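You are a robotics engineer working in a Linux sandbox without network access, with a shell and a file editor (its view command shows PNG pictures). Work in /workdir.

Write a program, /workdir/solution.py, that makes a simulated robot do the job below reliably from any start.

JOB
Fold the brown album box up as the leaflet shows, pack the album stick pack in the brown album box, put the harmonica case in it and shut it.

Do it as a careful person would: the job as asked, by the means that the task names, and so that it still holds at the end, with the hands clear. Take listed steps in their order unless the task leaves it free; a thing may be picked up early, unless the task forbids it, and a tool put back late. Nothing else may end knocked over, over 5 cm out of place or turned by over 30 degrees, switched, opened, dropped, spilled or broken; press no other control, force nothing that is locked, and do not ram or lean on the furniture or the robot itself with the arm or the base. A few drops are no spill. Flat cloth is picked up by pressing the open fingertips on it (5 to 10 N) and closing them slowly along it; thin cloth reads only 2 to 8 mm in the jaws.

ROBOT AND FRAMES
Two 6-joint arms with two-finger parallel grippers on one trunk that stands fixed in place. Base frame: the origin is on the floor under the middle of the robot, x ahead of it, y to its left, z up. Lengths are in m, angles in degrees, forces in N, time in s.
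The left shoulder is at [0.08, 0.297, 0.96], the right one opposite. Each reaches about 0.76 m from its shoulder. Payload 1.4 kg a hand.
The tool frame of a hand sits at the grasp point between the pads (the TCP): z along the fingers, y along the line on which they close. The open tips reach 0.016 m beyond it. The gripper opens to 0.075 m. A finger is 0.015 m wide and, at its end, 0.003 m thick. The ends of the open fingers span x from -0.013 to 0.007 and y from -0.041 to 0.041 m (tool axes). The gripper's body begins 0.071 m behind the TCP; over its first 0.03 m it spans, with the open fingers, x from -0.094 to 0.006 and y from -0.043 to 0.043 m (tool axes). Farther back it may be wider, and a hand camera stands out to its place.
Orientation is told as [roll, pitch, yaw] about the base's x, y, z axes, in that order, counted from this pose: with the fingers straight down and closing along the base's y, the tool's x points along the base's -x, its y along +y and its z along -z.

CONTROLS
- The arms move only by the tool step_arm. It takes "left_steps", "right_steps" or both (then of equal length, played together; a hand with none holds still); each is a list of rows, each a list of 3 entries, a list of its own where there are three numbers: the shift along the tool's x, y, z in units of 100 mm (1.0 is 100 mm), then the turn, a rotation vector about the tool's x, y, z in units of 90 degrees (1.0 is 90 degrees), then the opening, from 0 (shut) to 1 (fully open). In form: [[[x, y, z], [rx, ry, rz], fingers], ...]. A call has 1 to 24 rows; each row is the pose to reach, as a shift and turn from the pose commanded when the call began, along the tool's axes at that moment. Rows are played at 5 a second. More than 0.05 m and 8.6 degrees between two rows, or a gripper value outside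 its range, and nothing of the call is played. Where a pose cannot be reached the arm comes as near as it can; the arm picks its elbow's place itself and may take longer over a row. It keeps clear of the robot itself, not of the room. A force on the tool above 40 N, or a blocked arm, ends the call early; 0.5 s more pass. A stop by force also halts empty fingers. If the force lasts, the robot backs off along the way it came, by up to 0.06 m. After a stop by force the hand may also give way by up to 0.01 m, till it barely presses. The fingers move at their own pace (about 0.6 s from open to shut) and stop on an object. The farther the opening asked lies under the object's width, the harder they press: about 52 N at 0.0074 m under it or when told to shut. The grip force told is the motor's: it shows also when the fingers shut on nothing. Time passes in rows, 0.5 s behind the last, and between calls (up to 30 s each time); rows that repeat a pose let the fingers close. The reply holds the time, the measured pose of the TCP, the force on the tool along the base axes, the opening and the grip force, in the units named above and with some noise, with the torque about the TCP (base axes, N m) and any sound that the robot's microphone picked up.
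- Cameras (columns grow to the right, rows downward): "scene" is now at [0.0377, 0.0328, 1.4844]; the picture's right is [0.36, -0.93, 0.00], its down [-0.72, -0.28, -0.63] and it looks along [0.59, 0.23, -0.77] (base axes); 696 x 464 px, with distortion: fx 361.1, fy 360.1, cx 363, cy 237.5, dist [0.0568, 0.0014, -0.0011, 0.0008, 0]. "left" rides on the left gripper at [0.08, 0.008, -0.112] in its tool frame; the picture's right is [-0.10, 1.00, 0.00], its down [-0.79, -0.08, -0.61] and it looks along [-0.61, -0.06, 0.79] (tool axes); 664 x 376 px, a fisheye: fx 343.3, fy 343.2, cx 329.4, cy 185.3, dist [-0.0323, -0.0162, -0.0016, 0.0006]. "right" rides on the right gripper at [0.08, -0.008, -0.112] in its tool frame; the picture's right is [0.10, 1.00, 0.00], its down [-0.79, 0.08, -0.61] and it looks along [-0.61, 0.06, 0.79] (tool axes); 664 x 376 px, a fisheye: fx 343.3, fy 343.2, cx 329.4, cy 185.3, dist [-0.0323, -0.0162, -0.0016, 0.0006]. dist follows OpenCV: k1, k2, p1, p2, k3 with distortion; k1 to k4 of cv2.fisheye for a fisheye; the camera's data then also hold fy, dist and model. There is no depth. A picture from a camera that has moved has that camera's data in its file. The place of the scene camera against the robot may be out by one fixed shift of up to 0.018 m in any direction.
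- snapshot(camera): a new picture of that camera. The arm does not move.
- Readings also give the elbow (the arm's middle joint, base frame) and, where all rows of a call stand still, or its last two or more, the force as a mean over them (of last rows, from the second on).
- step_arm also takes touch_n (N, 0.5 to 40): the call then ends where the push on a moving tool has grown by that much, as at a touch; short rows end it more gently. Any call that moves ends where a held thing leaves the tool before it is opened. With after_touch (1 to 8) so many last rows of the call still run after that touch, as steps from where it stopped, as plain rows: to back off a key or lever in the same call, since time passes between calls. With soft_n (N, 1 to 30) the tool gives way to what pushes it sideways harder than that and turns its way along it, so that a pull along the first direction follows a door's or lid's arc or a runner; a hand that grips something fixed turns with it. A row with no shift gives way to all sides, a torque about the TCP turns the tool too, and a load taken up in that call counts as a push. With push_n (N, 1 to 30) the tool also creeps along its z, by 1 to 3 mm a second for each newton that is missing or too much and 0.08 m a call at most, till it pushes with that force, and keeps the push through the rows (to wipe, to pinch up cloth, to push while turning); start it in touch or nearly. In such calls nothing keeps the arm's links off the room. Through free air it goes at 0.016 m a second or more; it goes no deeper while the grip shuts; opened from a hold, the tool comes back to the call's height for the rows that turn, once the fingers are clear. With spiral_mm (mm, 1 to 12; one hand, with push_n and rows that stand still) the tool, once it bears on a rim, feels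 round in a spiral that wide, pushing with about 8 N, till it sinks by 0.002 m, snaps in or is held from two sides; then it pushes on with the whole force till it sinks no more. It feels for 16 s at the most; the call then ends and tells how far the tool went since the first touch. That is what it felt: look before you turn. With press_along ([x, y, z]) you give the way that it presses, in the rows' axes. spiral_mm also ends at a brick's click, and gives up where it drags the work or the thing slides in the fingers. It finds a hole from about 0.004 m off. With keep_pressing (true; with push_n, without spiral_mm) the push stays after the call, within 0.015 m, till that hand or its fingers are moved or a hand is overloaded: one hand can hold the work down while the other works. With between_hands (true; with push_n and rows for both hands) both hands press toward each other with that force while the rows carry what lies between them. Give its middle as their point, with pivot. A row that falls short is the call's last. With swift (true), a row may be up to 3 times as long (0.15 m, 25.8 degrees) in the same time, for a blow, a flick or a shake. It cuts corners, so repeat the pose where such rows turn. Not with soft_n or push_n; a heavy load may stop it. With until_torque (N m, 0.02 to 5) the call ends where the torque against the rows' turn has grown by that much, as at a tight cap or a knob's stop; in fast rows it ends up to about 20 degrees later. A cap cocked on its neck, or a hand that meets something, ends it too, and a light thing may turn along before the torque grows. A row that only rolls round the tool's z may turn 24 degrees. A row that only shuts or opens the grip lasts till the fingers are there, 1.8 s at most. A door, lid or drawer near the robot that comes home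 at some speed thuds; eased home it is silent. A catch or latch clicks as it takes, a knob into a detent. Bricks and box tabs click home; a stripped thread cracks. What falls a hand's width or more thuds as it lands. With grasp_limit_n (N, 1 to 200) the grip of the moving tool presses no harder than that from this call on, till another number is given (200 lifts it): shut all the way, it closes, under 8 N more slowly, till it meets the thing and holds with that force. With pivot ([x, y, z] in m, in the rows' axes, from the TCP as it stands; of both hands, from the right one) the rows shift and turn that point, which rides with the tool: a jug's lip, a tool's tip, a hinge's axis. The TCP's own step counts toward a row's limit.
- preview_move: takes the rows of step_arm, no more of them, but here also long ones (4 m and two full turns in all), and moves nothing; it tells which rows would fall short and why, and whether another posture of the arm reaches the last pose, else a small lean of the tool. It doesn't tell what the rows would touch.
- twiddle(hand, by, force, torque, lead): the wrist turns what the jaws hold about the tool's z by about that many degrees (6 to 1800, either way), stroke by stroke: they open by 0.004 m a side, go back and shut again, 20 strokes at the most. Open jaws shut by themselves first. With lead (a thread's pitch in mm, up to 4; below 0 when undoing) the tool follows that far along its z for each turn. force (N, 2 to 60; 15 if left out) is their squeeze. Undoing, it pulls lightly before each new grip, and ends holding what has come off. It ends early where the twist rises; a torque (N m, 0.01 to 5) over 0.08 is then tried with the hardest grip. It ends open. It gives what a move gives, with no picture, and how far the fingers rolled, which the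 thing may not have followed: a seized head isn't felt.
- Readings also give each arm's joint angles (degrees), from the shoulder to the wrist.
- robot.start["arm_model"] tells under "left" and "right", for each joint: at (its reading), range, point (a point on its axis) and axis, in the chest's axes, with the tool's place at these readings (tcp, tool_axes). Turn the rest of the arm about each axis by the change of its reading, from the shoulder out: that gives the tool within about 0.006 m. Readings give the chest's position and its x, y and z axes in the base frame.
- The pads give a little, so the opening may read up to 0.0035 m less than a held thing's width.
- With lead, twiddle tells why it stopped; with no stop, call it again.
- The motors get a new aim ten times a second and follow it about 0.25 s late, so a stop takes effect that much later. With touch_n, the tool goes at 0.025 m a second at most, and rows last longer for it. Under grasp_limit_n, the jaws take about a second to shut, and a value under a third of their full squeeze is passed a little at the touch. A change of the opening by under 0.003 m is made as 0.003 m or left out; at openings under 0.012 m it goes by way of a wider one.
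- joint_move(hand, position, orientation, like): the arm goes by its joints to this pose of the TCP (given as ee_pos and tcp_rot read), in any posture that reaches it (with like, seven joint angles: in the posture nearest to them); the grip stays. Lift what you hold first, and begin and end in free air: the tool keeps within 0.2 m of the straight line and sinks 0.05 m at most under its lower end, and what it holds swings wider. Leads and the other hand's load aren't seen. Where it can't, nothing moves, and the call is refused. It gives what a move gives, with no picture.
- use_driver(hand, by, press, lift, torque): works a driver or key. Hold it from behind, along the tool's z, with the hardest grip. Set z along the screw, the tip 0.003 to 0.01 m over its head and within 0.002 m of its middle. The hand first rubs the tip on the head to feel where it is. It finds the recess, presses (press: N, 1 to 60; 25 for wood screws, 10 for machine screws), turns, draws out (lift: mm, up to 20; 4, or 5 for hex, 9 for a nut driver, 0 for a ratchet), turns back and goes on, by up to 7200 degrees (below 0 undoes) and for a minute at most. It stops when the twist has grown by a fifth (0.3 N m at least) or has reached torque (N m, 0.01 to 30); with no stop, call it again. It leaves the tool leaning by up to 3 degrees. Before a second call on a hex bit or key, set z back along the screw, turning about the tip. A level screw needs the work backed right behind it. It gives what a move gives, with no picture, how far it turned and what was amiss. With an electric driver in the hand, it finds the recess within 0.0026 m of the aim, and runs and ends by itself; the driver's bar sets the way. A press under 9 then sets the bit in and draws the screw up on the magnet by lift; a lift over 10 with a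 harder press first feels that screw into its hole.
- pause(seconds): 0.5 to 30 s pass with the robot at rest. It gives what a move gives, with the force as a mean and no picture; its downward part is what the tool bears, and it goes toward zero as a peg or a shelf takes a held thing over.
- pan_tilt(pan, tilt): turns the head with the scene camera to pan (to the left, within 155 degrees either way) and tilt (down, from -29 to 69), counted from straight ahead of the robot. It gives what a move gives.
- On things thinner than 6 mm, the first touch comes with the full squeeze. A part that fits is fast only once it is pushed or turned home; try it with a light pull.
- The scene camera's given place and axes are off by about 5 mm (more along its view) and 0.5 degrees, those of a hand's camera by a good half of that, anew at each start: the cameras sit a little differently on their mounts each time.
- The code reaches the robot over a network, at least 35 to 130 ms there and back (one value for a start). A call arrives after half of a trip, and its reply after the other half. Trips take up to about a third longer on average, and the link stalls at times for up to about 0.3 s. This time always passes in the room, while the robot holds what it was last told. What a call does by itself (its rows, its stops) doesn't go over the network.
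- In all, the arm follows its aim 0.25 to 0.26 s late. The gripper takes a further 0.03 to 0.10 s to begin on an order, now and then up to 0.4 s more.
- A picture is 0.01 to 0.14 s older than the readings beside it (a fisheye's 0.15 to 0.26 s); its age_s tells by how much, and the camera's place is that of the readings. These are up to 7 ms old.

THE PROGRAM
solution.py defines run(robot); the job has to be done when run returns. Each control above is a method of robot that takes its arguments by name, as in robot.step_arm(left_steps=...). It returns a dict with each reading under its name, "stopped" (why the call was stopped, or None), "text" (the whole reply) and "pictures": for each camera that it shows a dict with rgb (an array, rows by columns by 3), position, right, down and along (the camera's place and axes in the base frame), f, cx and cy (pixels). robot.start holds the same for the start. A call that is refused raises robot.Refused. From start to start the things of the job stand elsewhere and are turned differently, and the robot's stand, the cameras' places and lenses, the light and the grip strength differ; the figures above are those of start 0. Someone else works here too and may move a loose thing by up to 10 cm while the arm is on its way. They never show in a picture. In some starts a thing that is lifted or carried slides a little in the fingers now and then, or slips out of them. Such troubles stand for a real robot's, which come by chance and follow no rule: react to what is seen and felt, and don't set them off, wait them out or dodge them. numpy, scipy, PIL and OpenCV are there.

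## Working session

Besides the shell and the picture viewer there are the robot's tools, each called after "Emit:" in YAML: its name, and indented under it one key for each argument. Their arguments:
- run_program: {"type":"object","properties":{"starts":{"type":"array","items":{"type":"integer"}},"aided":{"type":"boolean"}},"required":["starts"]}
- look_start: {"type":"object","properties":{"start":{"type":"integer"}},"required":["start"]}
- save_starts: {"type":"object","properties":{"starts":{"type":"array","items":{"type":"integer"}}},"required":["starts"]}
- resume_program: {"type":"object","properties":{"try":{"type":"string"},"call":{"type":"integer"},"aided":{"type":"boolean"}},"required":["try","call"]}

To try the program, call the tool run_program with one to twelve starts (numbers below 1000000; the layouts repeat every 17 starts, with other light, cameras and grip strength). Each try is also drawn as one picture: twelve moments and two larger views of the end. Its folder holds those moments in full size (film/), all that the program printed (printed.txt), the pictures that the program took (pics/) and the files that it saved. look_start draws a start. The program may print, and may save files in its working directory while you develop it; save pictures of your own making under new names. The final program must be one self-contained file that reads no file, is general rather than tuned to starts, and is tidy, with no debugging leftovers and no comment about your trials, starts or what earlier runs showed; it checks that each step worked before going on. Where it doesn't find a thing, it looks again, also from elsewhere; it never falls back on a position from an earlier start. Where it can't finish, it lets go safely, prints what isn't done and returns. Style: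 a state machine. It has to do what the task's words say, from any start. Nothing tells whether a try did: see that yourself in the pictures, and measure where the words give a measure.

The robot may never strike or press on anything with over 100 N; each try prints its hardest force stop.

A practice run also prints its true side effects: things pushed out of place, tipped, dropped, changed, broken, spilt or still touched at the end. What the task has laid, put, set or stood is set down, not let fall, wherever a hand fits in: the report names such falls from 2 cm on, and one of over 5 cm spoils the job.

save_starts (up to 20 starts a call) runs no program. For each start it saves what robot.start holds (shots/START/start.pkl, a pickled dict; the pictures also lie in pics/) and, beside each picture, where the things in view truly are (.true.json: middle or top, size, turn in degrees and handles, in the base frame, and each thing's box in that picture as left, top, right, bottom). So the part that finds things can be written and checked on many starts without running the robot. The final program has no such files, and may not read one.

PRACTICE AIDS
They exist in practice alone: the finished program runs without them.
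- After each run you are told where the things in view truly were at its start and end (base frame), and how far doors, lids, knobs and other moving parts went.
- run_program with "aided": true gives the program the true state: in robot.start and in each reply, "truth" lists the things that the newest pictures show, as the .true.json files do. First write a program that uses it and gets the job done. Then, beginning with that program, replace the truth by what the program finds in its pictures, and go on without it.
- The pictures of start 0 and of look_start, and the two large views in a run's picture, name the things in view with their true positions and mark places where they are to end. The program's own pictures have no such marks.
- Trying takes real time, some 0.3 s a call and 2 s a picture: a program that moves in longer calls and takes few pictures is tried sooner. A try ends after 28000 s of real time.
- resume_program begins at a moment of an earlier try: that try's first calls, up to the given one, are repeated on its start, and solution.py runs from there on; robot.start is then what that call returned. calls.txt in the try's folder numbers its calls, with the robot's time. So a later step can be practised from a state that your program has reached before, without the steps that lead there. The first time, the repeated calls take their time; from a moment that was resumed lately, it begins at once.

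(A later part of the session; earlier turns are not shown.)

Emit:
run_program:
  starts: [10,8]
  aided: true

```text
start 10: the program crashed; ended at 5 s after 6 calls; force stops 0; side effects: none; picture: runs/013_start10/film.png
truly, at the start (base frame, m): brown album box middle [0.396, 0.147, 0.741], turned 2.0 degrees; album stick pack middle [0.41, -0.117, 0.749], turned -62.0 degrees; brown album box inside top [0.396, 0.149, 0.743], turned 2.0 degrees; harmonica case middle [0.539, -0.065, 0.751], turned 98.0 degrees; brown album box back wall middle [0.393, 0.253, 0.741], turned to -0.0 degrees (shut 90.0, open 0.0); brown album box left side middle [0.275, 0.144, 0.741], turned to 0.0 degrees (shut 90.0, open 0.0); brown album box left back ear middle [0.272, 0.249, 0.741], turned to 0.0 degrees (shut 90.0, open 0.0); brown album box front wall middle [0.399, 0.041, 0.741], turned to -0.0 degrees (shut 90.0, open 0.0); brown album box lid middle [0.39, 0.354, 0.741], turned to 0.0 degrees (shut 90.0, open 0.0); brown album box left front ear middle [0.278, 0.036, 0.741], turned to -0.0 degrees (shut 90.0, open 0.0); brown album box left lid wing middle [0.279, 0.354, 0.741], turned to 0.0 degrees (shut 90.0, open 0.0); brown album box right side middle [0.517, 0.15, 0.741], turned to 0.0 degrees (shut 90.0, open 0.0); brown album box right back ear middle [0.514, 0.256, 0.741], turned to 0.0 degrees (shut 90.0, open 0.0); brown album box wall top middle [0.4, 0.013, 0.741], turned to -0.0 degrees (shut 90.0, open 0.0); brown album box inner wall middle [0.401, -0.015, 0.741], turned to 0.0 degrees (shut 90.0, open 0.0); brown album box right lid wing middle [0.501, 0.36, 0.741], turned to 0.0 degrees (shut 90.0, open 0.0)
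truly, at the end (base frame, m): brown album box middle [0.396, 0.147, 0.741], turned 2.0 degrees; album stick pack middle [0.41, -0.117, 0.749], turned -62.0 degrees; brown album box inside top [0.396, 0.149, 0.743], turned 2.0 degrees; harmonica case middle [0.539, -0.065, 0.751], turned 98.0 degrees; brown album box back wall middle [0.393, 0.253, 0.741], turned to -0.0 degrees (shut 90.0, open 0.0); brown album box left side middle [0.275, 0.144, 0.741], turned to 0.0 degrees (shut 90.0, open 0.0); brown album box left back ear middle [0.272, 0.249, 0.741], turned to 0.0 degrees (shut 90.0, open 0.0); brown album box right side middle [0.517, 0.15, 0.741], turned to 0.0 degrees (shut 90.0, open 0.0); brown album box front wall middle [0.399, 0.041, 0.741], turned to -0.0 degrees (shut 90.0, open 0.0); brown album box right back ear middle [0.514, 0.256, 0.741], turned to 0.0 degrees (shut 90.0, open 0.0); brown album box wall top middle [0.4, 0.013, 0.741], turned to -0.0 degrees (shut 90.0, open 0.0); brown album box lid middle [0.39, 0.354, 0.741], turned to 0.0 degrees (shut 90.0, open 0.0); brown album box left front ear middle [0.278, 0.036, 0.741], turned to -0.0 degrees (shut 90.0, open 0.0); brown album box right front ear middle [0.52, 0.043, 0.741], turned to -0.0 degrees (shut 90.0, open 0.0); brown album box inner wall middle [0.401, -0.015, 0.741], turned to 0.0 degrees (shut 90.0, open 0.0); brown album box left lid wing middle [0.279, 0.354, 0.741], turned to 0.0 degrees (shut 90.0, open 0.0)
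truly, parts that move: brown album box back wall turns from 90 (shut) to 0 (open) degrees: -0 at the start, -0 to -0 on the way, -0 at the end; brown album box left side turns from 90 (shut) to 0 (open) degrees: 0 at the start, 0 to 0 on the way, 0 at the end; brown album box left back ear turns from 90 (shut) to 0 (open) degrees: 0 at the start, 0 to 0 on the way, 0 at the end; brown album box front wall turns from 90 (shut) to 0 (open) degrees: -0 at the start, -0 to -0 on the way, -0 at the end; brown album box lid turns from 90 (shut) to 0 (open) degrees: 0 at the start, 0 to 0 on the way, 0 at the end; brown album box left front ear turns from 90 (shut) to 0 (open) degrees: -0 at the start, -0 to -0 on the way, -0 at the end; brown album box left lid wing turns from 90 (shut) to 0 (open) degrees: 0 at the start, 0 to 0 on the way, 0 at the end; brown album box right side turns from 90 (shut) to 0 (open) degrees: 0 at the start, 0 to 0 on the way, 0 at the end
Traceback (most recent call last):
  File "solution.py", line 760, in run
    rig, b = setup(robot); arm = rig.arms['left']; yaw = things(robot.start['truth'])['box']['yaw']
             ~~~~~^^^^^^^
  File "solution.py", line 739, in setup
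    rig.arms[h].jump(Pose(t, ori(az, tilt + (15 if h == 'right' else 0), roll, side), 0.075)); rig.call('pause', seconds=0.5); look(rig, h)
                                                                                                                               ~~~~^^^^^^^^
  File "solution.py", line 722, in look
    b = rig.belief; v = rig.view(name); k = SEEN.get(name, 0); SEEN[name] = k + 1
                        ~~~~~~~~^^^^^^
  File "solution.py", line 681, in view
    view = View(name, picture, {hand: arm.state() for hand, arm in self.arms.items()})
                                      ~~~~~~~~~^^
  File "solution.py", line 582, in state
    q = self.q
        ^^^^^^
  File "solution.py", line 569, in q
    return inverse(self.hand, *self.read())[0]
                               ~~~~~~~~~^^
  File "solution.py", line 565, in read
    return np.array(self.rig.reply[self.hand + "_ee_pos"]), from_rpy(self.rig.reply[self.hand + "_tcp_rot"])
                    ~~~~~~~~~~~~~~^^^^^^^^^^^^^^^^^^^^^^^
KeyError: 'left_ee_pos'

start 8: the program crashed; ended at 5 s after 6 calls; force stops 0; side effects: none; picture: runs/013_start8/film.png
truly, at the start (base frame, m): brown album box middle [0.33, 0.163, 0.741], turned 22.0 degrees; album stick pack middle [0.495, -0.068, 0.749], turned -80.0 degrees; brown album box inside top [0.329, 0.164, 0.743], turned 22.0 degrees; harmonica case middle [0.593, 0.068, 0.751], turned -25.0 degrees; brown album box back wall middle [0.291, 0.262, 0.741], turned to -0.0 degrees (shut 90.0, open 0.0); brown album box right back ear middle [0.403, 0.305, 0.741], turned to 0.0 degrees (shut 90.0, open 0.0); brown album box lid middle [0.253, 0.355, 0.741], turned to 0.0 degrees (shut 90.0, open 0.0); brown album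 box left back ear middle [0.178, 0.217, 0.741], turned to 0.0 degrees (shut 90.0, open 0.0); brown album box right side middle [0.442, 0.207, 0.741], turned to 0.0 degrees (shut 90.0, open 0.0); brown album box right lid wing middle [0.355, 0.399, 0.741], turned to 0.0 degrees (shut 90.0, open 0.0); brown album box left side middle [0.217, 0.118, 0.741], turned to 0.0 degrees (shut 90.0, open 0.0); brown album box left lid wing middle [0.149, 0.318, 0.741], turned to 0.0 degrees (shut 90.0, open 0.0); brown album box front wall middle [0.369, 0.064, 0.741], turned to -0.0 degrees (shut 90.0, open 0.0); album box leaflet middle [0.53, 0.424, 0.873], turned -45.0 degrees; brown album box lid flap middle [0.218, 0.445, 0.741], turned to 0.0 degrees (shut 90.0, open 0.0); brown album box wall top middle [0.379, 0.038, 0.741], turned to -0.0 degrees (shut 90.0, open 0.0)
truly, at the end (base frame, m): brown album box middle [0.33, 0.163, 0.741], turned 22.0 degrees; album stick pack middle [0.495, -0.068, 0.749], turned -80.0 degrees; brown album box inside top [0.329, 0.164, 0.743], turned 22.0 degrees; harmonica case middle [0.593, 0.068, 0.751], turned -25.0 degrees; brown album box back wall middle [0.291, 0.262, 0.741], turned to -0.0 degrees (shut 90.0, open 0.0); brown album box right side middle [0.442, 0.207, 0.741], turned to 0.0 degrees (shut 90.0, open 0.0); brown album box left side middle [0.217, 0.118, 0.741], turned to 0.0 degrees (shut 90.0, open 0.0); brown album box front wall middle [0.369, 0.064, 0.741], turned to -0.0 degrees (shut 90.0, open 0.0); brown album box right back ear middle [0.403, 0.305, 0.741], turned to 0.0 degrees (shut 90.0, open 0.0); brown album box left back ear middle [0.178, 0.217, 0.741], turned to 0.0 degrees (shut 90.0, open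 0.0); brown album box wall top middle [0.379, 0.038, 0.741], turned to -0.0 degrees (shut 90.0, open 0.0); brown album box right front ear middle [0.482, 0.107, 0.741], turned to -0.0 degrees (shut 90.0, open 0.0); brown album box lid middle [0.253, 0.355, 0.741], turned to 0.0 degrees (shut 90.0, open 0.0); brown album box left front ear middle [0.256, 0.018, 0.741], turned to -0.0 degrees (shut 90.0, open 0.0); brown album box inner wall middle [0.389, 0.012, 0.741], turned to 0.0 degrees (shut 90.0, open 0.0); brown album box right lid wing middle [0.355, 0.399, 0.741], turned to 0.0 degrees (shut 90.0, open 0.0)
truly, parts that move: brown album box back wall turns from 90 (shut) to 0 (open) degrees: -0 at the start, -0 to -0 on the way, -0 at the end; brown album box right back ear turns from 90 (shut) to 0 (open) degrees: 0 at the start, 0 to 0 on the way, 0 at the end; brown album box lid turns from 90 (shut) to 0 (open) degrees: 0 at the start, 0 to 0 on the way, 0 at the end; brown album box left back ear turns from 90 (shut) to 0 (open) degrees: 0 at the start, 0 to 0 on the way, 0 at the end; brown album box right side turns from 90 (shut) to 0 (open) degrees: 0 at the start, 0 to 0 on the way, 0 at the end; brown album box right lid wing turns from 90 (shut) to 0 (open) degrees: 0 at the start, 0 to 0 on the way, 0 at the end; brown album box left side turns from 90 (shut) to 0 (open) degrees: 0 at the start, 0 to 0 on the way, 0 at the end; brown album box left lid wing turns from 90 (shut) to 0 (open) degrees: 0 at the start, 0 to 0 on the way, 0 at the end
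Traceback (most recent call last):
  File "solution.py", line 760, in run
    rig, b = setup(robot); arm = rig.arms['left']; yaw = things(robot.start['truth'])['box']['yaw']
             ~~~~~^^^^^^^
  File "solution.py", line 739, in setup
    rig.arms[h].jump(Pose(t, ori(az, tilt + (15 if h == 'right' else 0), roll, side), 0.075)); rig.call('pause', seconds=0.5); look(rig, h)
                                                                                                                               ~~~~^^^^^^^^
  File "solution.py", line 722, in look
    b = rig.belief; v = rig.view(name); k = SEEN.get(name, 0); SEEN[name] = k + 1
                        ~~~~~~~~^^^^^^
  File "solution.py", line 681, in view
    view = View(name, picture, {hand: arm.state() for hand, arm in self.arms.items()})
                                      ~~~~~~~~~^^
  File "solution.py", line 582, in state
    q = self.q
        ^^^^^^
  File "solution.py", line 569, in q
    return inverse(self.hand, *self.read())[0]
                               ~~~~~~~~~^^
  File "solution.py", line 565, in read
    return np.array(self.rig.reply[self.hand + "_ee_pos"]), from_rpy(self.rig.reply[self.hand + "_tcp_rot"])
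                    ~~~~~~~~~~~~~~^^^^^^^^^^^^^^^^^^^^^^^
KeyError: 'left_ee_pos'
```

```bash
cd /workdir/runs; for d in $(ls -d * | tail -2); do echo $d; cat $d/log.txt; done
```

```text
013_start10
013_start8
```

```bash
cd /workdir/dev; python3 - <<'E'
s=open('src/40_arm.py').read()
s=s.replace('''        self.reply = getattr(self.robot, control)(**arguments)
        return self.reply''','''        self.reply = {**self.reply, **getattr(self.robot, control)(**arguments)}
        return self.reply''')
open('src/40_arm.py','w').write(s)
E
cat > mock.py <<'E'
"""Kinematic stand-in for the robot: python3 mock.py START [START...]"""
import sys,os,pickle,runpy,copy,glob,json,numpy as np,cv2
sys.path.insert(0,'/workdir/dev')
from lay import truth,truepose
class Refused(Exception): pass
class Robot:
    Refused=Refused
    def __init__(s,n,G):
        s.G=G; s.n=n; st=pickle.load(open(f'/workdir/shots/{n}/start.pkl','rb')); s.T=truth(n); s.pose=truepose(s.T)*[1000,1000,1]; s.ang={}
        s.cmd={h:(np.array(st[h+'_ee_pos']),G['from_rpy'](st[h+'_tcp_rot'])) for h in('left','right')}; s.w={h:0.075 for h in s.cmd}; s.t=0; s.st=st; s.calls=0
        s.mount={h:((np.array(st['pictures'][h]['position'])-s.cmd[h][0])@s.cmd[h][1],np.array([st['pictures'][h][k] for k in('right','down','along')])@s.cmd[h][1]) for h in s.cmd}
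        s.start=dict(st,truth=list(s.T.values())); s.items={k:dict(s.T[k]) for k in('album stick pack','harmonica case') if k in s.T}
    def reply(s):
        s.calls+=1; r=dict(stopped=None,text='',time=s.t,truth=list(s.T.values()),pictures={})
        for h,(p,R) in s.cmd.items(): r.update({h+'_ee_pos':p.tolist(),h+'_tcp_rot':s.G['to_rpy'](R).tolist(),h+'_gripper_width':s.w[h],h+'_grip_force':0,h+'_contact_force':[0,0,0],h+'_mean force':[0,0,0]})
        return r
    def check(s,h,p,R):
        m=s.G['joint_room'](h,p,R)
        if m<0: print('MOCK: out of reach',s.calls+1,h,round(m,1),s.G['inverse'](h,p,R)[0].round())
    def step_arm(s,left_steps=None,right_steps=None,**k):
        for h,rows in(('left',left_steps),('right',right_steps)):
            if not rows: continue
            json.dumps(rows); assert 1<=len(rows)<=24; p0,R0=s.cmd[h]; a,A=p0,R0
            for d,v,g in rows:
                p,R=p0+R0@np.array(d)/10,R0@s.G['rot'](np.array(v)*90); assert 0<=g<=1 and np.linalg.norm(p-a)<=0.05 and np.linalg.norm(s.G['rotvec'](A.T@R))<=8.6; a,A=p,R
            s.check(h,p,R); s.cmd[h]=(p,R); s.w[h]=g*0.075
        s.t+=0.6+0.2*len(left_steps or right_steps); return s.reply()
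    def joint_move(s,hand,position,orientation,like=None):
        s.cmd[hand]=(np.array(position),s.G['from_rpy'](orientation)); s.check(hand,*s.cmd[hand]); s.t+=1.1; return s.reply()
    def pause(s,seconds): s.t+=seconds+.6; return s.reply()
    def pan_tilt(s,pan,tilt): s.t+=1; return s.reply()
    def snapshot(s,camera):
        G=s.G; pic=dict(s.st['pictures'][camera]); s.calls+=1
        if camera!='scene':
            p,R=s.cmd[camera]; pic['position']=p+R@s.mount[camera][0]; pic['right'],pic['down'],pic['along']=s.mount[camera][1]@R.T
        cam=G['Camera'](pic,np.array(pic['position']),np.array([pic[k] for k in('right','down','along')])); im=np.full(pic['rgb'].shape,(125,130,138),np.uint8); F=G['CARD'].frames(s.pose,s.ang); polys=[]
        for i,k in enumerate(G['NAMES']):
            o=np.array(G['PANELS'][k][3],float); o=np.vstack([a+(b-a)*np.linspace(0,1,20)[:,None] for a,b in zip(o,np.roll(o,-1,0))])
            for z in(0,1,2,3):
                Wp=np.c_[o,0*o[:,0]+z]/1000@F[0][i].T+F[1][i]; polys.append((-np.linalg.norm(Wp.mean(0)-cam.place),Wp,0.8+0.2*abs(F[0][i][2,2])))
        for _,Wp,sh in sorted(polys,key=lambda a:a[0]): cv2.fillPoly(im,[np.round(cam.project(Wp)*16).astype(np.int32)],(200*sh,165*sh,110*sh),cv2.LINE_AA,4)
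        pic['rgb']=im; return dict(stopped=None,text='',pictures={camera:pic},truth=list(s.T.values()))
if __name__=='__main__':
    os.makedirs('/tmp/mock',exist_ok=True); os.chdir('/tmp/mock'); os.system('rm -f *; cp /workdir/solution.py .')
    for n in sys.argv[1:]:
        G=runpy.run_path('solution.py'); G=G['run'].__globals__; r=Robot(int(n),G); G['MOCK']=r; G['run'](r); print('mock',n,'time',round(r.t),'calls',r.calls)
E
./mk.sh xp.py e3.py; python3 mock.py 10 8; head -5 /tmp/mock/log.txt
```

```text
mock 10 time 45 calls 47
mock 8 time 46 calls 47
side R [(np.float64(46.08325139968659), 1), (np.float64(-9.375926585192659), -1)]
20 hover B [-0.8 -4.4 15.2] A [53.2 14.6] th -2.6 w 75.0 g 0 F [0.2 0.5 2.2]  box(330,163,22,z0,t0)
21 touch B [ -7.   -0.4 -11.4] A [ 46.8 -13.3] th -3.6 w 75.0 g 0 F [0.5 0.1 2.1]  box(330,163,22,z0,t0)
22 press B [ -7.    3.1 -54.7] A [ 46.9 -55.5] th -2.8 w 75.0 g 0 F [ 0.1 -0.3  1.3]  box(330,163,22,z0,t0)
23 squeeze B [ -0.7   4.4 -51.6] A [ 36.5 -51.6] th -2.8 w 58.3 g 0 F [ 0.2 -0.2 -0.1]  box(330,163,22,z0,t0)
```

Emit:
run_program:
  starts: [10,8]
  aided: true

```text
start 10: the program ran to its end; ended at 51 s after 47 calls; force stops 0; side effects: none; picture: runs/014_start10/film.png
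truly, at the start (base frame, m): brown album box middle [0.396, 0.147, 0.741], turned 2.0 degrees; album stick pack middle [0.41, -0.117, 0.749], turned -62.0 degrees; brown album box inside top [0.396, 0.149, 0.743], turned 2.0 degrees; harmonica case middle [0.539, -0.065, 0.751], turned 98.0 degrees; brown album box back wall middle [0.393, 0.253, 0.741], turned to -0.0 degrees (shut 90.0, open 0.0); brown album box left side middle [0.275, 0.144, 0.741], turned to 0.0 degrees (shut 90.0, open 0.0); brown album box left back ear middle [0.272, 0.249, 0.741], turned to 0.0 degrees (shut 90.0, open 0.0); brown album box front wall middle [0.399, 0.041, 0.741], turned to -0.0 degrees (shut 90.0, open 0.0); brown album box lid middle [0.39, 0.354, 0.741], turned to 0.0 degrees (shut 90.0, open 0.0); brown album box left front ear middle [0.278, 0.036, 0.741], turned to -0.0 degrees (shut 90.0, open 0.0); brown album box left lid wing middle [0.279, 0.354, 0.741], turned to 0.0 degrees (shut 90.0, open 0.0); brown album box right side middle [0.517, 0.15, 0.741], turned to 0.0 degrees (shut 90.0, open 0.0); brown album box right back ear middle [0.514, 0.256, 0.741], turned to 0.0 degrees (shut 90.0, open 0.0); brown album box wall top middle [0.4, 0.013, 0.741], turned to -0.0 degrees (shut 90.0, open 0.0); brown album box inner wall middle [0.401, -0.015, 0.741], turned to 0.0 degrees (shut 90.0, open 0.0); brown album box right lid wing middle [0.501, 0.36, 0.741], turned to 0.0 degrees (shut 90.0, open 0.0)
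truly, at the end (base frame, m): brown album box middle [0.397, 0.147, 0.742], turned 1.0 degrees; album stick pack middle [0.41, -0.117, 0.749], turned -62.0 degrees; brown album box inside top [0.397, 0.149, 0.743], turned 1.0 degrees; harmonica case middle [0.539, -0.065, 0.751], turned 98.0 degrees; brown album box left lid wing middle [0.281, 0.355, 0.742], turned to 0.1 degrees (shut 90.0, open 0.0); brown album box lid flap middle [0.39, 0.451, 0.742], turned to 0.1 degrees (shut 90.0, open 0.0); brown album box lid middle [0.392, 0.354, 0.741], turned to 0.1 degrees (shut 90.0, open 0.0); brown album box left back ear middle [0.273, 0.25, 0.742], turned to 0.0 degrees (shut 90.0, open 0.0); desk mat middle [0.194, -0.844, 0.751], turned 180.0 degrees; brown album box back wall middle [0.394, 0.253, 0.742], turned to -0.1 degrees (shut 90.0, open 0.0); brown album box right lid wing middle [0.503, 0.36, 0.742], turned to 0.2 degrees (shut 90.0, open 0.0)
truly, parts that move: brown album box back wall turns from 90 (shut) to 0 (open) degrees: -0 at the start, -0.2 to 0.1 on the way, -0.1 at the end; brown album box left side turns from 90 (shut) to 0 (open) degrees: 0 at the start, 0 to 0 on the way, 0 at the end; brown album box left back ear turns from 90 (shut) to 0 (open) degrees: 0 at the start, 0 to 0 on the way, 0 at the end; brown album box front wall turns from 90 (shut) to 0 (open) degrees: -0 at the start, -0 to -0 on the way, 0 at the end; brown album box lid turns from 90 (shut) to 0 (open) degrees: 0 at the start, -0.1 to 0.1 on the way, 0.1 at the end; brown album box left front ear turns from 90 (shut) to 0 (open) degrees: -0 at the start, -0 to -0 on the way, -0 at the end; brown album box left lid wing turns from 90 (shut) to 0 (open) degrees: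 0 at the start, 0 to 0.1 on the way, 0.1 at the end; brown album box right side turns from 90 (shut) to 0 (open) degrees: 0 at the start, -0.2 to 0.1 on the way, 0.1 at the end

start 8: the program ran to its end; ended at 64 s after 56 calls; force stops 1, the hardest at 40 N; side effects: none; picture: runs/014_start8/film.png
truly, at the start (base frame, m): brown album box middle [0.33, 0.163, 0.741], turned 22.0 degrees; album stick pack middle [0.495, -0.068, 0.749], turned -80.0 degrees; brown album box inside top [0.329, 0.164, 0.743], turned 22.0 degrees; harmonica case middle [0.593, 0.068, 0.751], turned -25.0 degrees; brown album box back wall middle [0.291, 0.262, 0.741], turned to -0.0 degrees (shut 90.0, open 0.0); brown album box right back ear middle [0.403, 0.305, 0.741], turned to 0.0 degrees (shut 90.0, open 0.0); brown album box lid middle [0.253, 0.355, 0.741], turned to 0.0 degrees (shut 90.0, open 0.0); brown album box left back ear middle [0.178, 0.217, 0.741], turned to 0.0 degrees (shut 90.0, open 0.0); brown album box right side middle [0.442, 0.207, 0.741], turned to 0.0 degrees (shut 90.0, open 0.0); brown album box right lid wing middle [0.355, 0.399, 0.741], turned to 0.0 degrees (shut 90.0, open 0.0); brown album box left side middle [0.217, 0.118, 0.741], turned to 0.0 degrees (shut 90.0, open 0.0); brown album box left lid wing middle [0.149, 0.318, 0.741], turned to 0.0 degrees (shut 90.0, open 0.0); brown album box front wall middle [0.369, 0.064, 0.741], turned to -0.0 degrees (shut 90.0, open 0.0); album box leaflet middle [0.53, 0.424, 0.873], turned -45.0 degrees; brown album box lid flap middle [0.218, 0.445, 0.741], turned to 0.0 degrees (shut 90.0, open 0.0); brown album box wall top middle [0.379, 0.038, 0.741], turned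 to -0.0 degrees (shut 90.0, open 0.0)
truly, at the end (base frame, m): brown album box middle [0.319, 0.154, 0.742], turned 23.0 degrees; album stick pack middle [0.495, -0.068, 0.749], turned -80.0 degrees; brown album box inside top [0.318, 0.155, 0.743], turned 23.0 degrees; harmonica case middle [0.593, 0.068, 0.751], turned -25.0 degrees; brown album box lid flap middle [0.2, 0.434, 0.742], turned to 0.8 degrees (shut 90.0, open 0.0); brown album box right lid wing middle [0.338, 0.391, 0.746], turned to 13.5 degrees (shut 90.0, open 0.0); brown album box lid middle [0.238, 0.345, 0.741], turned to 0.0 degrees (shut 90.0, open 0.0); brown album box left lid wing middle [0.135, 0.304, 0.742], turned to 0.2 degrees (shut 90.0, open 0.0); album box leaflet middle [0.532, 0.426, 0.873], turned -46.0 degrees; brown album box back wall middle [0.277, 0.252, 0.742], turned to -0.1 degrees (shut 90.0, open 0.0); brown album box right back ear middle [0.389, 0.298, 0.743], turned to 0.0 degrees (shut 90.0, open 0.0); teal band t-shirt middle [0.077, 0.811, 0.776], its own corners (two of the hem, then the upper outer ends) [[0.017, 0.863, 0.745], [0.074, 0.818, 0.745], [0.042, 0.706, 0.745], [0.092, 0.904, 0.745]], the middle of its top edge [0.12, 0.735, 0.749], 21% lying open; shirt basket middle [0.068, 0.806, 0.785], turned -135.0 degrees; brown album box left back ear middle [0.166, 0.204, 0.742], turned to 0.1 degrees (shut 90.0, open 0.0)
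truly, parts that move: brown album box back wall turns from 90 (shut) to 0 (open) degrees: -0 at the start, -0.1 to 0.1 on the way, -0.1 at the end; brown album box right back ear turns from 90 (shut) to 0 (open) degrees: 0 at the start, 0 to 0.1 on the way, 0 at the end; brown album box lid turns from 90 (shut) to 0 (open) degrees: 0 at the start, -0.1 to 0.1 on the way, 0 at the end; brown album box left back ear turns from 90 (shut) to 0 (open) degrees: 0 at the start, 0 to 0.1 on the way, 0.1 at the end; brown album box right side turns from 90 (shut) to 0 (open) degrees: 0 at the start, 0 to 19.6 on the way, 4.3 at the end; brown album box right lid wing turns from 90 (shut) to 0 (open) degrees: 0 at the start, 0 to 53.5 on the way, 13.5 at the end; brown album box left side turns from 90 (shut) to 0 (open) degrees: 0 at the start, 0 to 0.1 on the way, 0.1 at the end; brown album box left lid wing turns from 90 (shut) to 0 (open) degrees: 0 at the start, 0 to 0.2 on the way, 0.2 at the end
```

```bash
cd /workdir/runs; for d in $(ls -d * | tail -2); do echo $d; cat $d/log.txt; done
```

```text
014_start10
side R [(np.float64(32.17378145044876), 1), (np.float64(11.431591318931112), -1)]
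20 hover B [-2.  -1.  18.7] A [51.9 18.1] th -2.6 w 75.0 g 0 F [0.2 0.1 1. ]  box(396,147,2,z0,t0)
21 touch B [-5.4 -3.2  3.5] A [48.2  1.9] th -3.5 w 74.7 g 0 F [ 0.3  0.3 -3.8]  box(396,147,2,z1,t0)
22 press B [-5.1 -3.6  1.6] A [48.2  0.2] th -3.3 w 74.4 g 0 F [  0.4   0.4 -20.6]  box(396,147,2,z1,t0)
23 squeeze B [10.5 -3.2 -1.6] A [46.8  0.3] th -1.1 w 57.3 g 0 F [  0.5   0.6 -19.6]  box(396,147,2,z1,t0)
25 phi 20 th 11 w 69.1 B [11.7 -2.6 -2.1] A [46.6 13.8] th 12.4 w 57.3 g 0 F [ -0.    1.  -17.8]  box(396,147,2,z0,t0)
26 phi 45 th 28 w 65.0 B [10.9 -2.6 -1.7] A [36.2 29.1] th 29.4 w 53.6 g 0 F [ -2.5   1.1 -15.2]  box(396,147,2,z0,t0)
28 open B [10.  -2.8 -2. ] A [63.3  3.8] th 2.0 w 74.4 g 0 F [  0.1   0.7 -19.3]  box(396,147,2,z0,t0)
29 off B [ 3.4 -5.  89.3] A [56.8 93. ] th 0.5 w 74.4 g 0 F [-0.5  0.5 -0.8]  box(396,147,2,z0,t0)
wing R [(np.float64(28.0644311851878), 1), (np.float64(39.19784855722389), -1)]
35 hover B [-1.8 -0.3 19.8] A [45.5 18.9] th -2.9 w 74.4 g 0 F [ 0.3 -0.   0.2]  box(396,147,2,z0,t0)
36 touch B [-4.1 -0.   0.8] A [43.2 -0.3] th -3.0 w 74.4 g 0 F [ 0.   0.1 -3.4]  box(396,147,2,z0,t0)
37 press B [-4.  -1.6 -0.5] A [42.7 -1.3] th -2.8 w 73.8 g 0 F [  0.7   0.4 -20.3]  box(396,147,2,z0,t0)
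38 squeeze B [ 2.7  0.2 -1.1] A [42.  -0.5] th -2.0 w 66.3 g 10 F [  0.5   0.  -19.9]  box(396,147,1,z1,t0)
40 phi 20 th 9 w 68.1 B [ 3.6 -0.5 -1.8] A [34.  11.5] th 9.7 w 58.3 g 0 F [  0.8   0.  -18.5]  box(397,147,1,z1,t0)
41 phi 45 th 24 w 63.7 B [ 3.5 -0.5 -1.4] A [23.1 23.4] th 23.7 w 51.2 g 0 F [ -0.1  -0.4 -17.5]  box(397,147,1,z1,t0)
43 open B [ 3.1 -0.8 -1.3] A [51.1  3. ] th 1.0 w 75.0 g 0 F [  0.7   0.2 -19.7]  box(397,147,1,z1,t0)
44 off B [ 0.   0.9 88.1] A [48.  91.1] th -0.0 w 75.0 g 0 F [-0.2 -0.1 -0. ]  box(397,147,1,z1,t0)
 box(397,147,1,z1,t0)
014_start8
side R [(np.float64(46.14601989489671), 1), (np.float64(-9.485609074369535), -1)]
20 hover B [-2.6 -1.1 16.8] A [51.3 16.1] th -2.7 w 75.0 g 0 F [0.3 0.1 1.3]  box(330,163,22,z0,t0)
21 touch B [-1.3 -0.3 -0.9] A [52.6 -1.4] th -2.6 w 75.0 g 0 F [-0.1 -0.  -3.3]  box(330,163,22,z0,t0)
22 press B [-1.7 -1.3 -2.9] A [51.9 -3.2] th -2.4 w 74.6 g 0 F [  0.5   0.4 -24. ]  box(330,163,22,z0,t0)
23 squeeze B [ 0.  -1.5 -2.9] A [49.  -2.8] th -2.3 w 70.0 g 17 F [  0.2   0.6 -23.8]  box(331,163,22,z0,t0)
25 phi 20 th 11 w 69.1 B [ 5.2 -1.1 -2.9] A [47.1 14. ] th 11.9 w 64.3 g 10 F [  0.2   0.9 -22.7] sR=20 box(331,163,22,z0,t0)
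26 phi 45 th 28 w 65.0 B [ 8.5 -1.8 -3.1] A [32.5 26.2] th 28.7 w 51.7 g 0 F [ -2.    0.8 -19.4] sR=4 box(331,163,22,z0,t0)
28 open B [ 7.2 -0.7 -3.2] A [60.8  2. ] th 1.6 w 74.6 g 0 F [  0.4   0.7 -23.7] sR=4 box(330,163,22,z0,t0)
29 off B [ 1.4 -2.6 88.5] A [55.  92.2] th 0.5 w 74.6 g 0 F [-0.3  0.3  0.1] sR=4 box(330,163,22,z0,t0)
wing R [(np.float64(7.964086708357485), 1), (np.float64(5.258620655779623), -1)]
35 hover B [-2.5 -2.3 19.6] A [45.  18.6] th -2.9 w 74.6 g 0 F [0.3 0.8 1.5] sR=4 box(330,163,22,z0,t0)
36 touch B [-3.4 -0.4  1.6] A [44.   0.6] th -3.0 w 74.5 g 0 F [ 0.1 -0.1 -3.9] sR=4 box(330,163,22,z0,t0)
37 press B [-3.5 -1.5  0.1] A [43.4 -0.4] th -2.7 w 74.0 g 0 F [  0.6   0.1 -25. ] sR=4 box(330,163,22,z0,t0)
38 squeeze B [ 0.1 -1.1 -0.5] A [41.1 -0.2] th -2.2 w 68.0 g 16 F [  0.6  -0.  -24.9] sR=4 box(331,163,21,z1,t0)
40 phi 20 th 9 w 68.1 B [ 0.9 -1.4 -0.4] A [39.6 14. ] th 9.4 w 66.6 g 16 F [  0.7   0.6 -24.1] wR=20 sR=4 box(331,163,21,z1,t0)
41 phi 45 th 24 w 63.7 B [ 0.7 -1.6 -0.2] A [25.5 26.8] th 23.6 w 56.8 g 0 F [ -0.6   1.6 -21.4] wR=26 sR=4 box(330,161,22,z1,t0)
43 open B [ 3.7 -0.4 -0.6] A [51.6  3.6] th 0.9 w 75.0 g 0 F [  0.7   0.3 -24.4] wR=17 sR=4 box(330,161,22,z1,t0)
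44 again B [ 4.   0.3 -0.6] A [37.4  2.7] th 0.3 w 60.4 g 16 F [  1.1   0.3 -24.5] wR=17 sR=4 box(330,161,22,z1,t0)
45 phi 70 th 30 w 55.6 B [ 5. -0. -0.] A [16.4 26.8] th 30.0 w 44.7 g 4 F [ -5.5   3.2 -12.8] flap=1 wR=54 sR=4 box(326,157,22,z1,t0)
47 open B [ 6.5  2.  -0.6] A [54.1  4.3] th 1.5 w 74.6 g 0 F [  0.7  -0.1 -24.7] flap=1 wR=27 sR=4 box(326,157,23,z1,t0)
48 again B [ 7.4  2.2 -0.3] A [34.1  3.5] th 0.8 w 53.7 g 1 F [  1.4   0.2 -24.7] flap=1 wR=27 sR=4 box(326,157,23,z1,t0)
49 phi 90 th 34 w 45.9 B [5.8 3.3 1. ] A [ 8.1 25.3] th 33.3 w 35.7 g 13 F [ -2.8   0.6 -18.5] flap=1 wR=53 sR=4 box(319,152,23,z1,t0)
  TEXT 50 left hand out of reach, approached as far as the arm can: row 1 (row 1: the arm would meet the robot's body; short by 0.009 m and 2.0 degrees)
50 phi 105 th 41 w 38.6 B [6.3 3.7 1.3] A [ 8.4 25.5] th 33.5 w 35.5 g 16 F [ 1.  -0.2 -1.2] flap=1 wR=53 sR=4 box(319,152,23,z1,t0)
  STOP 52 step_arm stopped in row 2 (left hand): the arm was blocked (hand on something outside); the commanded pose is now the measured one
  TEXT 52 left hand out of reach, approached as far as the arm can: row 1 (row 1: the arm would meet the robot's body; short by 0.036 m and 6.0 degrees)
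52 open B [13.9  1.4  4.7] A [44.4 57. ] th 39.2 w 75.0 g 0 F [-3.1  0.9  5.1] flap=1 wR=23 sR=4 box(319,152,23,z1,t0)
  STOP 53 step_arm stopped in row 7 (left hand): the force on the tool passed its limit at 40 N (the readings are from after the stop); the commanded pose is now the measured one
53 off B [17.   1.4  0.9] A [64.6 11.2] th 5.4 w 75.0 g 0 F [ 0.1  0.3 -2.6] flap=1 wR=7 sR=4 box(319,154,23,z1,t0)
flap=1 wR=14 box(319,154,23,z1,t0)
```

```bash
cd /workdir/dev; ls ../runs/014_start8/pics | grep png | tr '\n' ' '; ls ../runs/014_start8; python3 mont.py 014_start8 3 0.75 '02[3-9]_left' '03[89]_left' '04*_left' '05[0-2]_left'
```

```text
000_left.png 000_right.png 000_scene.png 007_left.png 010_left.png 014_left.png 017_left.png 021_left.png 023_left.png 028_left.png 031_left.png 035_left.png 039_left.png 041_left.png 046_left.png 049_left.png 054_left.png 060_left.png 064_left.png 066_scene.png calls.txt
film
film.png
log.txt
pics
printed.txt
solution.py
v020_left.png
v030_left.png
v035_left.png
v054_left.png
```

View /tmp/m.png

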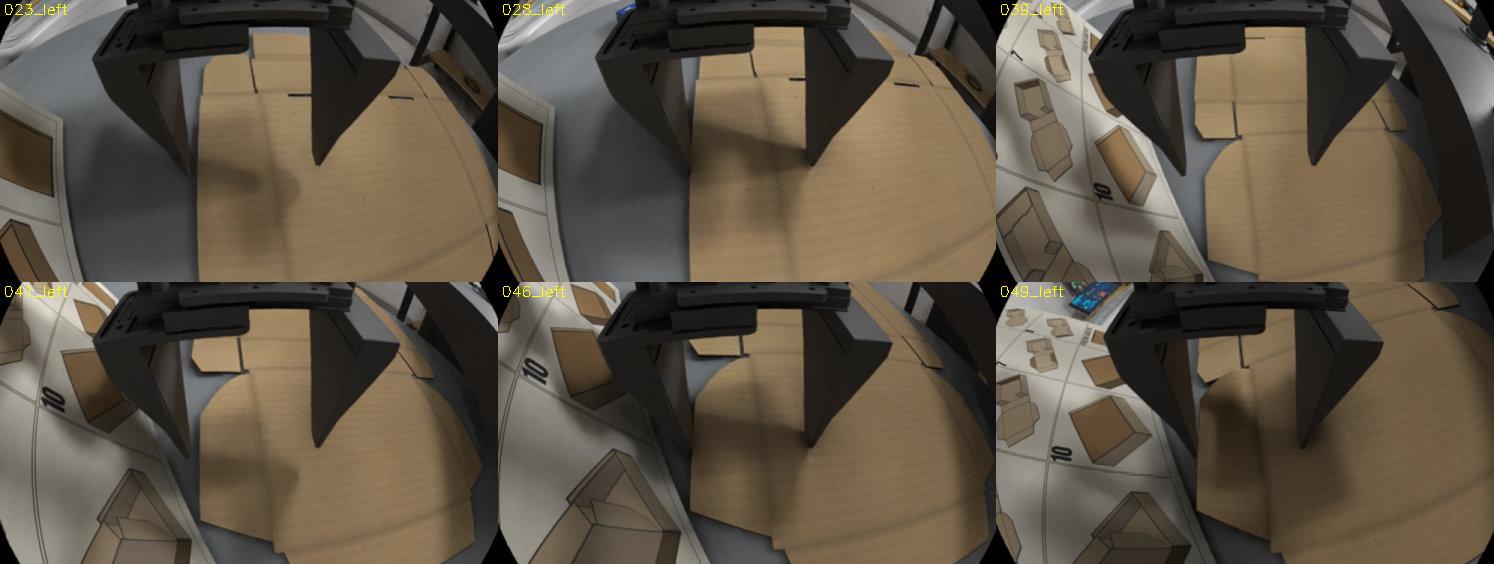

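```bash
cd /workdir/dev; cat > e3.py <<'E'
class Pinch:
    def __init__(s, b, crease, along, flip, lean, L, d):
        par, h, out, _ = PANELS[crease]; F = b.frames(); i = NAMES.index(par); R, o = F[0][i], F[1][i]
        s.u = R @ [*out, 0]; s.a = np.cross(s.u, EZ); s.H = o + R @ np.array([*h, 1.5]) / 1000 + s.a * along / 1000
        s.L, s.d, s.sg = L / 1000, d / 1000, -flip
        s.Rv = rot(s.u * lean) @ np.array([-flip * s.a, flip * s.u, -EZ]).T
        s.B = s.H - s.u * (s.d + 0.003) + EZ * 0.0015; s.xt = 0.005 if s.Rv[2, 0] < -0.02 else -0.006 if s.Rv[2, 0] > 0.02 else 0
    def pB(s, w): return (s.xt, s.sg * (w / 2 + 0.003), TIP_Z)
    def pose(s, th, w, up=0, push=0, aim=None, twist=0, inward=0):
        return Pose(s.B + EZ * up, rot(s.a * th) @ s.Rv, w, s.pB(w), -EZ * push - s.u * inward, -s.a * twist, aim)
    def edge(s, phi):
        e = s.H + rot(s.a * phi) @ (s.u * s.L - EZ * 0.0015) - s.B; return e @ s.u, e[2]
    def follow(s, phi, h0):
        x, z = s.edge(phi); w = np.sqrt(x * x + z * z - h0 * h0); return (np.arctan2(z, x) - np.arctan2(h0, w)) / RAD, w - 0.003
    def face(s, phi, r, w, push=0, aim=None):
        return Pose(s.H + rot(s.a * phi) @ s.u * r, rot(s.a * (phi - 90)) @ s.Rv, w, TIP, -EZ * push, aim=aim)
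def run(robot):
    rig, b = setup(robot); arm = rig.arms['left']; yaw = things(robot.start['truth'])['box']['yaw']
    N, Fd, Pin = {2: (22, 28, 5), 19: (18, 25, 7)}.get(yaw, (15, 22, 0))
    for crease, L, d in (('flap', 43.3, 24), ('side R', 49.2, 18)):
        flip = max((min(joint_room('left', q.tcp, q.R) for q in (Pinch(b, crease, 0, f, 0, L, d).pose(t, 0.07) for t in (0, 20, 40))), f) for f in (1, -1))[1]
        p = Pinch(b, crease, 0, flip, 0, L, d)
        def rep(tag):
            pB = p.pB(arm.width); h = arm.here(pB); A = arm.here((p.xt, -p.sg * arm.width / 2, TIP_Z)).at - p.H; Bv = h.at - p.H
            P(rig.n, tag, 'B', np.array([Bv @ p.u, Bv[2] + 0.0015]) * 1e3, 'A', np.array([A @ p.u, A[2] + 0.0015]) * 1e3, 'th %.1f w %.1f g %.0f' % (rotvec(h.R @ p.Rv.T) @ p.a, arm.width * 1e3, rig.reply['left_grip_force']), tstate(rig.reply))
        arm.jump(p.pose(-2.3, 0.075, 0.09)); rig.call('pause', seconds=0.5); look(rig, 'left')
        p = Pinch(b, crease, 0, flip, 0, L, d); arm.glide(p.pose(-2.3, 0.075, 0.012), dwell=1); look(rig, 'left')
        p = Pinch(b, crease, 0, flip, 0, L, d); arm.glide(p.pose(-2.3, 0.075, 0.005), p.pose(-2.3, 0.075, 0, 4, twist=0.15), speed=0.02); rep('touch')
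        p.B[:2] = arm.here(p.pB(arm.width)).at[:2]
        th, w = p.follow(0, 0); g0 = p.pose(-2.3, 0.075, 0, Fd, twist=0.25); last = p.pose(th, w, 0, Fd, 0.035, twist=0.25, inward=Pin)
        arm.glide(g0, g0, last, dwell=2, start=p.pose(-2.3, 0.075, 0, 4, twist=0.15), grasp_limit_n=N); rep('squeeze')
        h0 = 0
        for k, stage in enumerate(((12, 30, 60), (75, 92))):
            for phi in stage:
                th, w = p.follow(phi, h0); g = p.pose(th, w, 0, Fd, w - 0.025, inward=Pin if k == 0 else 3); arm.glide(g, start=last, spin=25); last = g; rep('phi %d th %.0f w %.0f' % (phi, th, w * 1e3))
            g = p.pose(th, 0.075, 0, 10); arm.glide(g, dwell=3, start=last); rep('open'); g2 = p.pose(0, 0.075, 0, 10); arm.glide(g2, start=g); last = g2; rep('back')
            rig.view('left'); mirror(rig); phi = b.angles()[crease]
            if phi < 8 or k: break
            p.B[:2] = arm.here(p.pB(arm.width)).at[:2]
            h0 = p.edge(phi)[1]; th, w = p.follow(phi, h0); g = p.pose(0, w, 0, Fd, w - 0.025); arm.glide(last.but(push=g.push), g, dwell=2, start=last, grasp_limit_n=12); last = g; rep('again')
        arm.glide(p.pose(0, 0.075, 0, 0), p.pose(0, 0.075, 0.08), start=last); rep('off'); b.loosen(b.part['box'], [2, 2, 1]); look(rig, 'left', True); mirror(rig); phi = b.angles()[crease]
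        if crease == 'flap' and phi > 35:
            p = Pinch(b, crease, 0, flip, 0, L, d)
            arm.glide(p.face(phi, 0.07, 0.02), p.face(phi, 0.012, 0.02))
            for top, hold in ((90, 0), (105, 0), (105, 5), (120, 0), (135, 0), (150, 0)):
                arm.glide(p.face(phi, 0.012, 0.003, 0, 0), dwell=3, grasp_limit_n=200); rep('grip')
                arm.glide(*[p.face(a, 0.012, 0.003, 3, 0) for a in np.linspace(phi, top, 6)[1:]]); rep('to %d' % top)
                if hold: rig.call('pause', seconds=hold); rep('held')
                arm.glide(p.face(top - 10, 0.012, 0.003, 1, 0), p.face(top - 20, 0.016, 0.025), p.face(top - 28, 0.018, 0.025), dwell=2); mirror(rig); phi = b.angles()[crease]; rep('   free')
            rig.call('pause', seconds=10); rep('later'); arm.glide(p.face(phi, 0.08, 0.025)); arm.glide(p.pose(0, 0.075, 0.08)); rep('off'); b.loosen(b.part['box'], [4, 4, 2]); look(rig, 'left', True)
    park(rig, 'left'); rig.view('scene'); P(tstate(rig.reply))
E
./mk.sh xp.py e3.py; python3 mock.py 10 16
```

```text
mock 10 time 47 calls 47
MOCK: out of reach 31 left -3.5 [-16.  76.  15.  92.  92.  56.]
MOCK: out of reach 44 left -1.1 [-16.  77.  14.  89.  90.  55.]
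mock 16 time 48 calls 47
```

Emit:
run_program:
  starts: [10,16]
  aided: true

```text
start 10: the program ran to its end; ended at 66 s after 53 calls; force stops 0; side effects: none; picture: runs/015_start10/film.png
truly, at the start (base frame, m): brown album box middle [0.396, 0.147, 0.741], turned 2.0 degrees; album stick pack middle [0.41, -0.117, 0.749], turned -62.0 degrees; brown album box inside top [0.396, 0.149, 0.743], turned 2.0 degrees; harmonica case middle [0.539, -0.065, 0.751], turned 98.0 degrees; brown album box back wall middle [0.393, 0.253, 0.741], turned to -0.0 degrees (shut 90.0, open 0.0); brown album box left side middle [0.275, 0.144, 0.741], turned to 0.0 degrees (shut 90.0, open 0.0); brown album box left back ear middle [0.272, 0.249, 0.741], turned to 0.0 degrees (shut 90.0, open 0.0); brown album box front wall middle [0.399, 0.041, 0.741], turned to -0.0 degrees (shut 90.0, open 0.0); brown album box lid middle [0.39, 0.354, 0.741], turned to 0.0 degrees (shut 90.0, open 0.0); brown album box left front ear middle [0.278, 0.036, 0.741], turned to -0.0 degrees (shut 90.0, open 0.0); brown album box left lid wing middle [0.279, 0.354, 0.741], turned to 0.0 degrees (shut 90.0, open 0.0); brown album box right side middle [0.517, 0.15, 0.741], turned to 0.0 degrees (shut 90.0, open 0.0); brown album box right back ear middle [0.514, 0.256, 0.741], turned to 0.0 degrees (shut 90.0, open 0.0); brown album box wall top middle [0.4, 0.013, 0.741], turned to -0.0 degrees (shut 90.0, open 0.0); brown album box inner wall middle [0.401, -0.015, 0.741], turned to 0.0 degrees (shut 90.0, open 0.0); brown album box right lid wing middle [0.501, 0.36, 0.741], turned to 0.0 degrees (shut 90.0, open 0.0)
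truly, at the end (base frame, m): brown album box middle [0.388, 0.139, 0.741], turned 1.0 degrees; album stick pack middle [0.41, -0.117, 0.749], turned -62.0 degrees; brown album box inside top [0.388, 0.141, 0.743], turned 1.0 degrees; harmonica case middle [0.539, -0.065, 0.751], turned 98.0 degrees; brown album box lid flap middle [0.384, 0.44, 0.752], turned to 32.5 degrees (shut 90.0, open 0.0); brown album box left lid wing middle [0.274, 0.348, 0.742], turned to 0.3 degrees (shut 90.0, open 0.0); brown album box lid middle [0.385, 0.346, 0.742], turned to -0.0 degrees (shut 90.0, open 0.0); brown album box left back ear middle [0.266, 0.243, 0.742], turned to 0.1 degrees (shut 90.0, open 0.0); desk mat middle [0.194, -0.844, 0.751], turned 180.0 degrees; brown album box back wall middle [0.387, 0.245, 0.742], turned to 0.0 degrees (shut 90.0, open 0.0); brown album box right lid wing middle [0.496, 0.351, 0.742], turned to 0.2 degrees (shut 90.0, open 0.0)
truly, parts that move: brown album box back wall turns from 90 (shut) to 0 (open) degrees: -0 at the start, -0.2 to 0.2 on the way, 0 at the end; brown album box left side turns from 90 (shut) to 0 (open) degrees: 0 at the start, 0 to 0.1 on the way, 0.1 at the end; brown album box left back ear turns from 90 (shut) to 0 (open) degrees: 0 at the start, 0 to 0.1 on the way, 0.1 at the end; brown album box front wall turns from 90 (shut) to 0 (open) degrees: -0 at the start, -0 to 0.3 on the way, 0.3 at the end; brown album box lid turns from 90 (shut) to 0 (open) degrees: 0 at the start, -0.1 to 0.1 on the way, -0 at the end; brown album box left front ear turns from 90 (shut) to 0 (open) degrees: -0 at the start, -0 to 0.3 on the way, 0.3 at the end; brown album box left lid wing turns from 90 (shut) to 0 (open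) degrees: 0 at the start, 0 to 0.3 on the way, 0.3 at the end; brown album box right side turns from 90 (shut) to 0 (open) degrees: 0 at the start, 0 to 11.6 on the way, 7.8 at the end

start 16: the program ran to its end; ended at 136 s after 77 calls; force stops 0; side effects: none; picture: runs/015_start16/film.png
truly, at the start (base frame, m): brown album box middle [0.441, 0.158, 0.741], turned 19.0 degrees; album stick pack middle [0.451, -0.157, 0.749], turned 108.0 degrees; brown album box inside top [0.44, 0.16, 0.743], turned 19.0 degrees; harmonica case middle [0.55, -0.161, 0.751], turned -55.0 degrees; brown album box lid flap middle [0.343, 0.446, 0.741], turned to 0.0 degrees (shut 90.0, open 0.0); brown album box left lid wing middle [0.268, 0.322, 0.741], turned to 0.0 degrees (shut 90.0, open 0.0); brown album box lid middle [0.374, 0.355, 0.741], turned to -0.0 degrees (shut 90.0, open 0.0); brown album box right lid wing middle [0.478, 0.393, 0.741], turned to 0.0 degrees (shut 90.0, open 0.0); brown album box left back ear middle [0.292, 0.22, 0.741], turned to 0.0 degrees (shut 90.0, open 0.0); brown album box back wall middle [0.407, 0.259, 0.741], turned to -0.0 degrees (shut 90.0, open 0.0); brown album box right back ear middle [0.521, 0.297, 0.741], turned to 0.0 degrees (shut 90.0, open 0.0); brown album box left side middle [0.326, 0.119, 0.741], turned to 0.0 degrees (shut 90.0, open 0.0)
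truly, at the end (base frame, m): brown album box middle [0.432, 0.14, 0.741], turned 18.0 degrees; album stick pack middle [0.451, -0.157, 0.749], turned 108.0 degrees; brown album box inside top [0.432, 0.141, 0.743], turned 18.0 degrees; harmonica case middle [0.55, -0.161, 0.751], turned -55.0 degrees; brown album box lid flap middle [0.344, 0.414, 0.761], turned to 76.8 degrees (shut 90.0, open 0.0); brown album box left lid wing middle [0.262, 0.306, 0.742], turned to 0.0 degrees (shut 90.0, open 0.0); brown album box lid middle [0.368, 0.337, 0.742], turned to -0.0 degrees (shut 90.0, open 0.0); brown album box right lid wing middle [0.473, 0.374, 0.742], turned to 0.3 degrees (shut 90.0, open 0.0); brown album box left back ear middle [0.284, 0.203, 0.742], turned to 0.4 degrees (shut 90.0, open 0.0); brown album box back wall middle [0.399, 0.241, 0.742], turned to 0.0 degrees (shut 90.0, open 0.0); brown album box right back ear middle [0.515, 0.277, 0.742], turned to 0.7 degrees (shut 90.0, open 0.0)
truly, parts that move: brown album box lid flap turns from 90 (shut) to 0 (open) degrees: 0 at the start, 0 to 149 on the way, 76.8 at the end; brown album box left lid wing turns from 90 (shut) to 0 (open) degrees: 0 at the start, 0 to 0 on the way, 0 at the end; brown album box lid turns from 90 (shut) to 0 (open) degrees: -0 at the start, -0.1 to 0.2 on the way, -0 at the end; brown album box right lid wing turns from 90 (shut) to 0 (open) degrees: 0 at the start, 0 to 0.3 on the way, 0.3 at the end; brown album box left back ear turns from 90 (shut) to 0 (open) degrees: 0 at the start, 0 to 0.4 on the way, 0.4 at the end; brown album box back wall turns from 90 (shut) to 0 (open) degrees: -0 at the start, -0 to 0.1 on the way, 0 at the end; brown album box right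 back ear turns from 90 (shut) to 0 (open) degrees: 0 at the start, 0 to 0.7 on the way, 0.7 at the end; brown album box left side turns from 90 (shut) to 0 (open) degrees: 0 at the start, 0 to 0.4 on the way, 0.4 at the end
```

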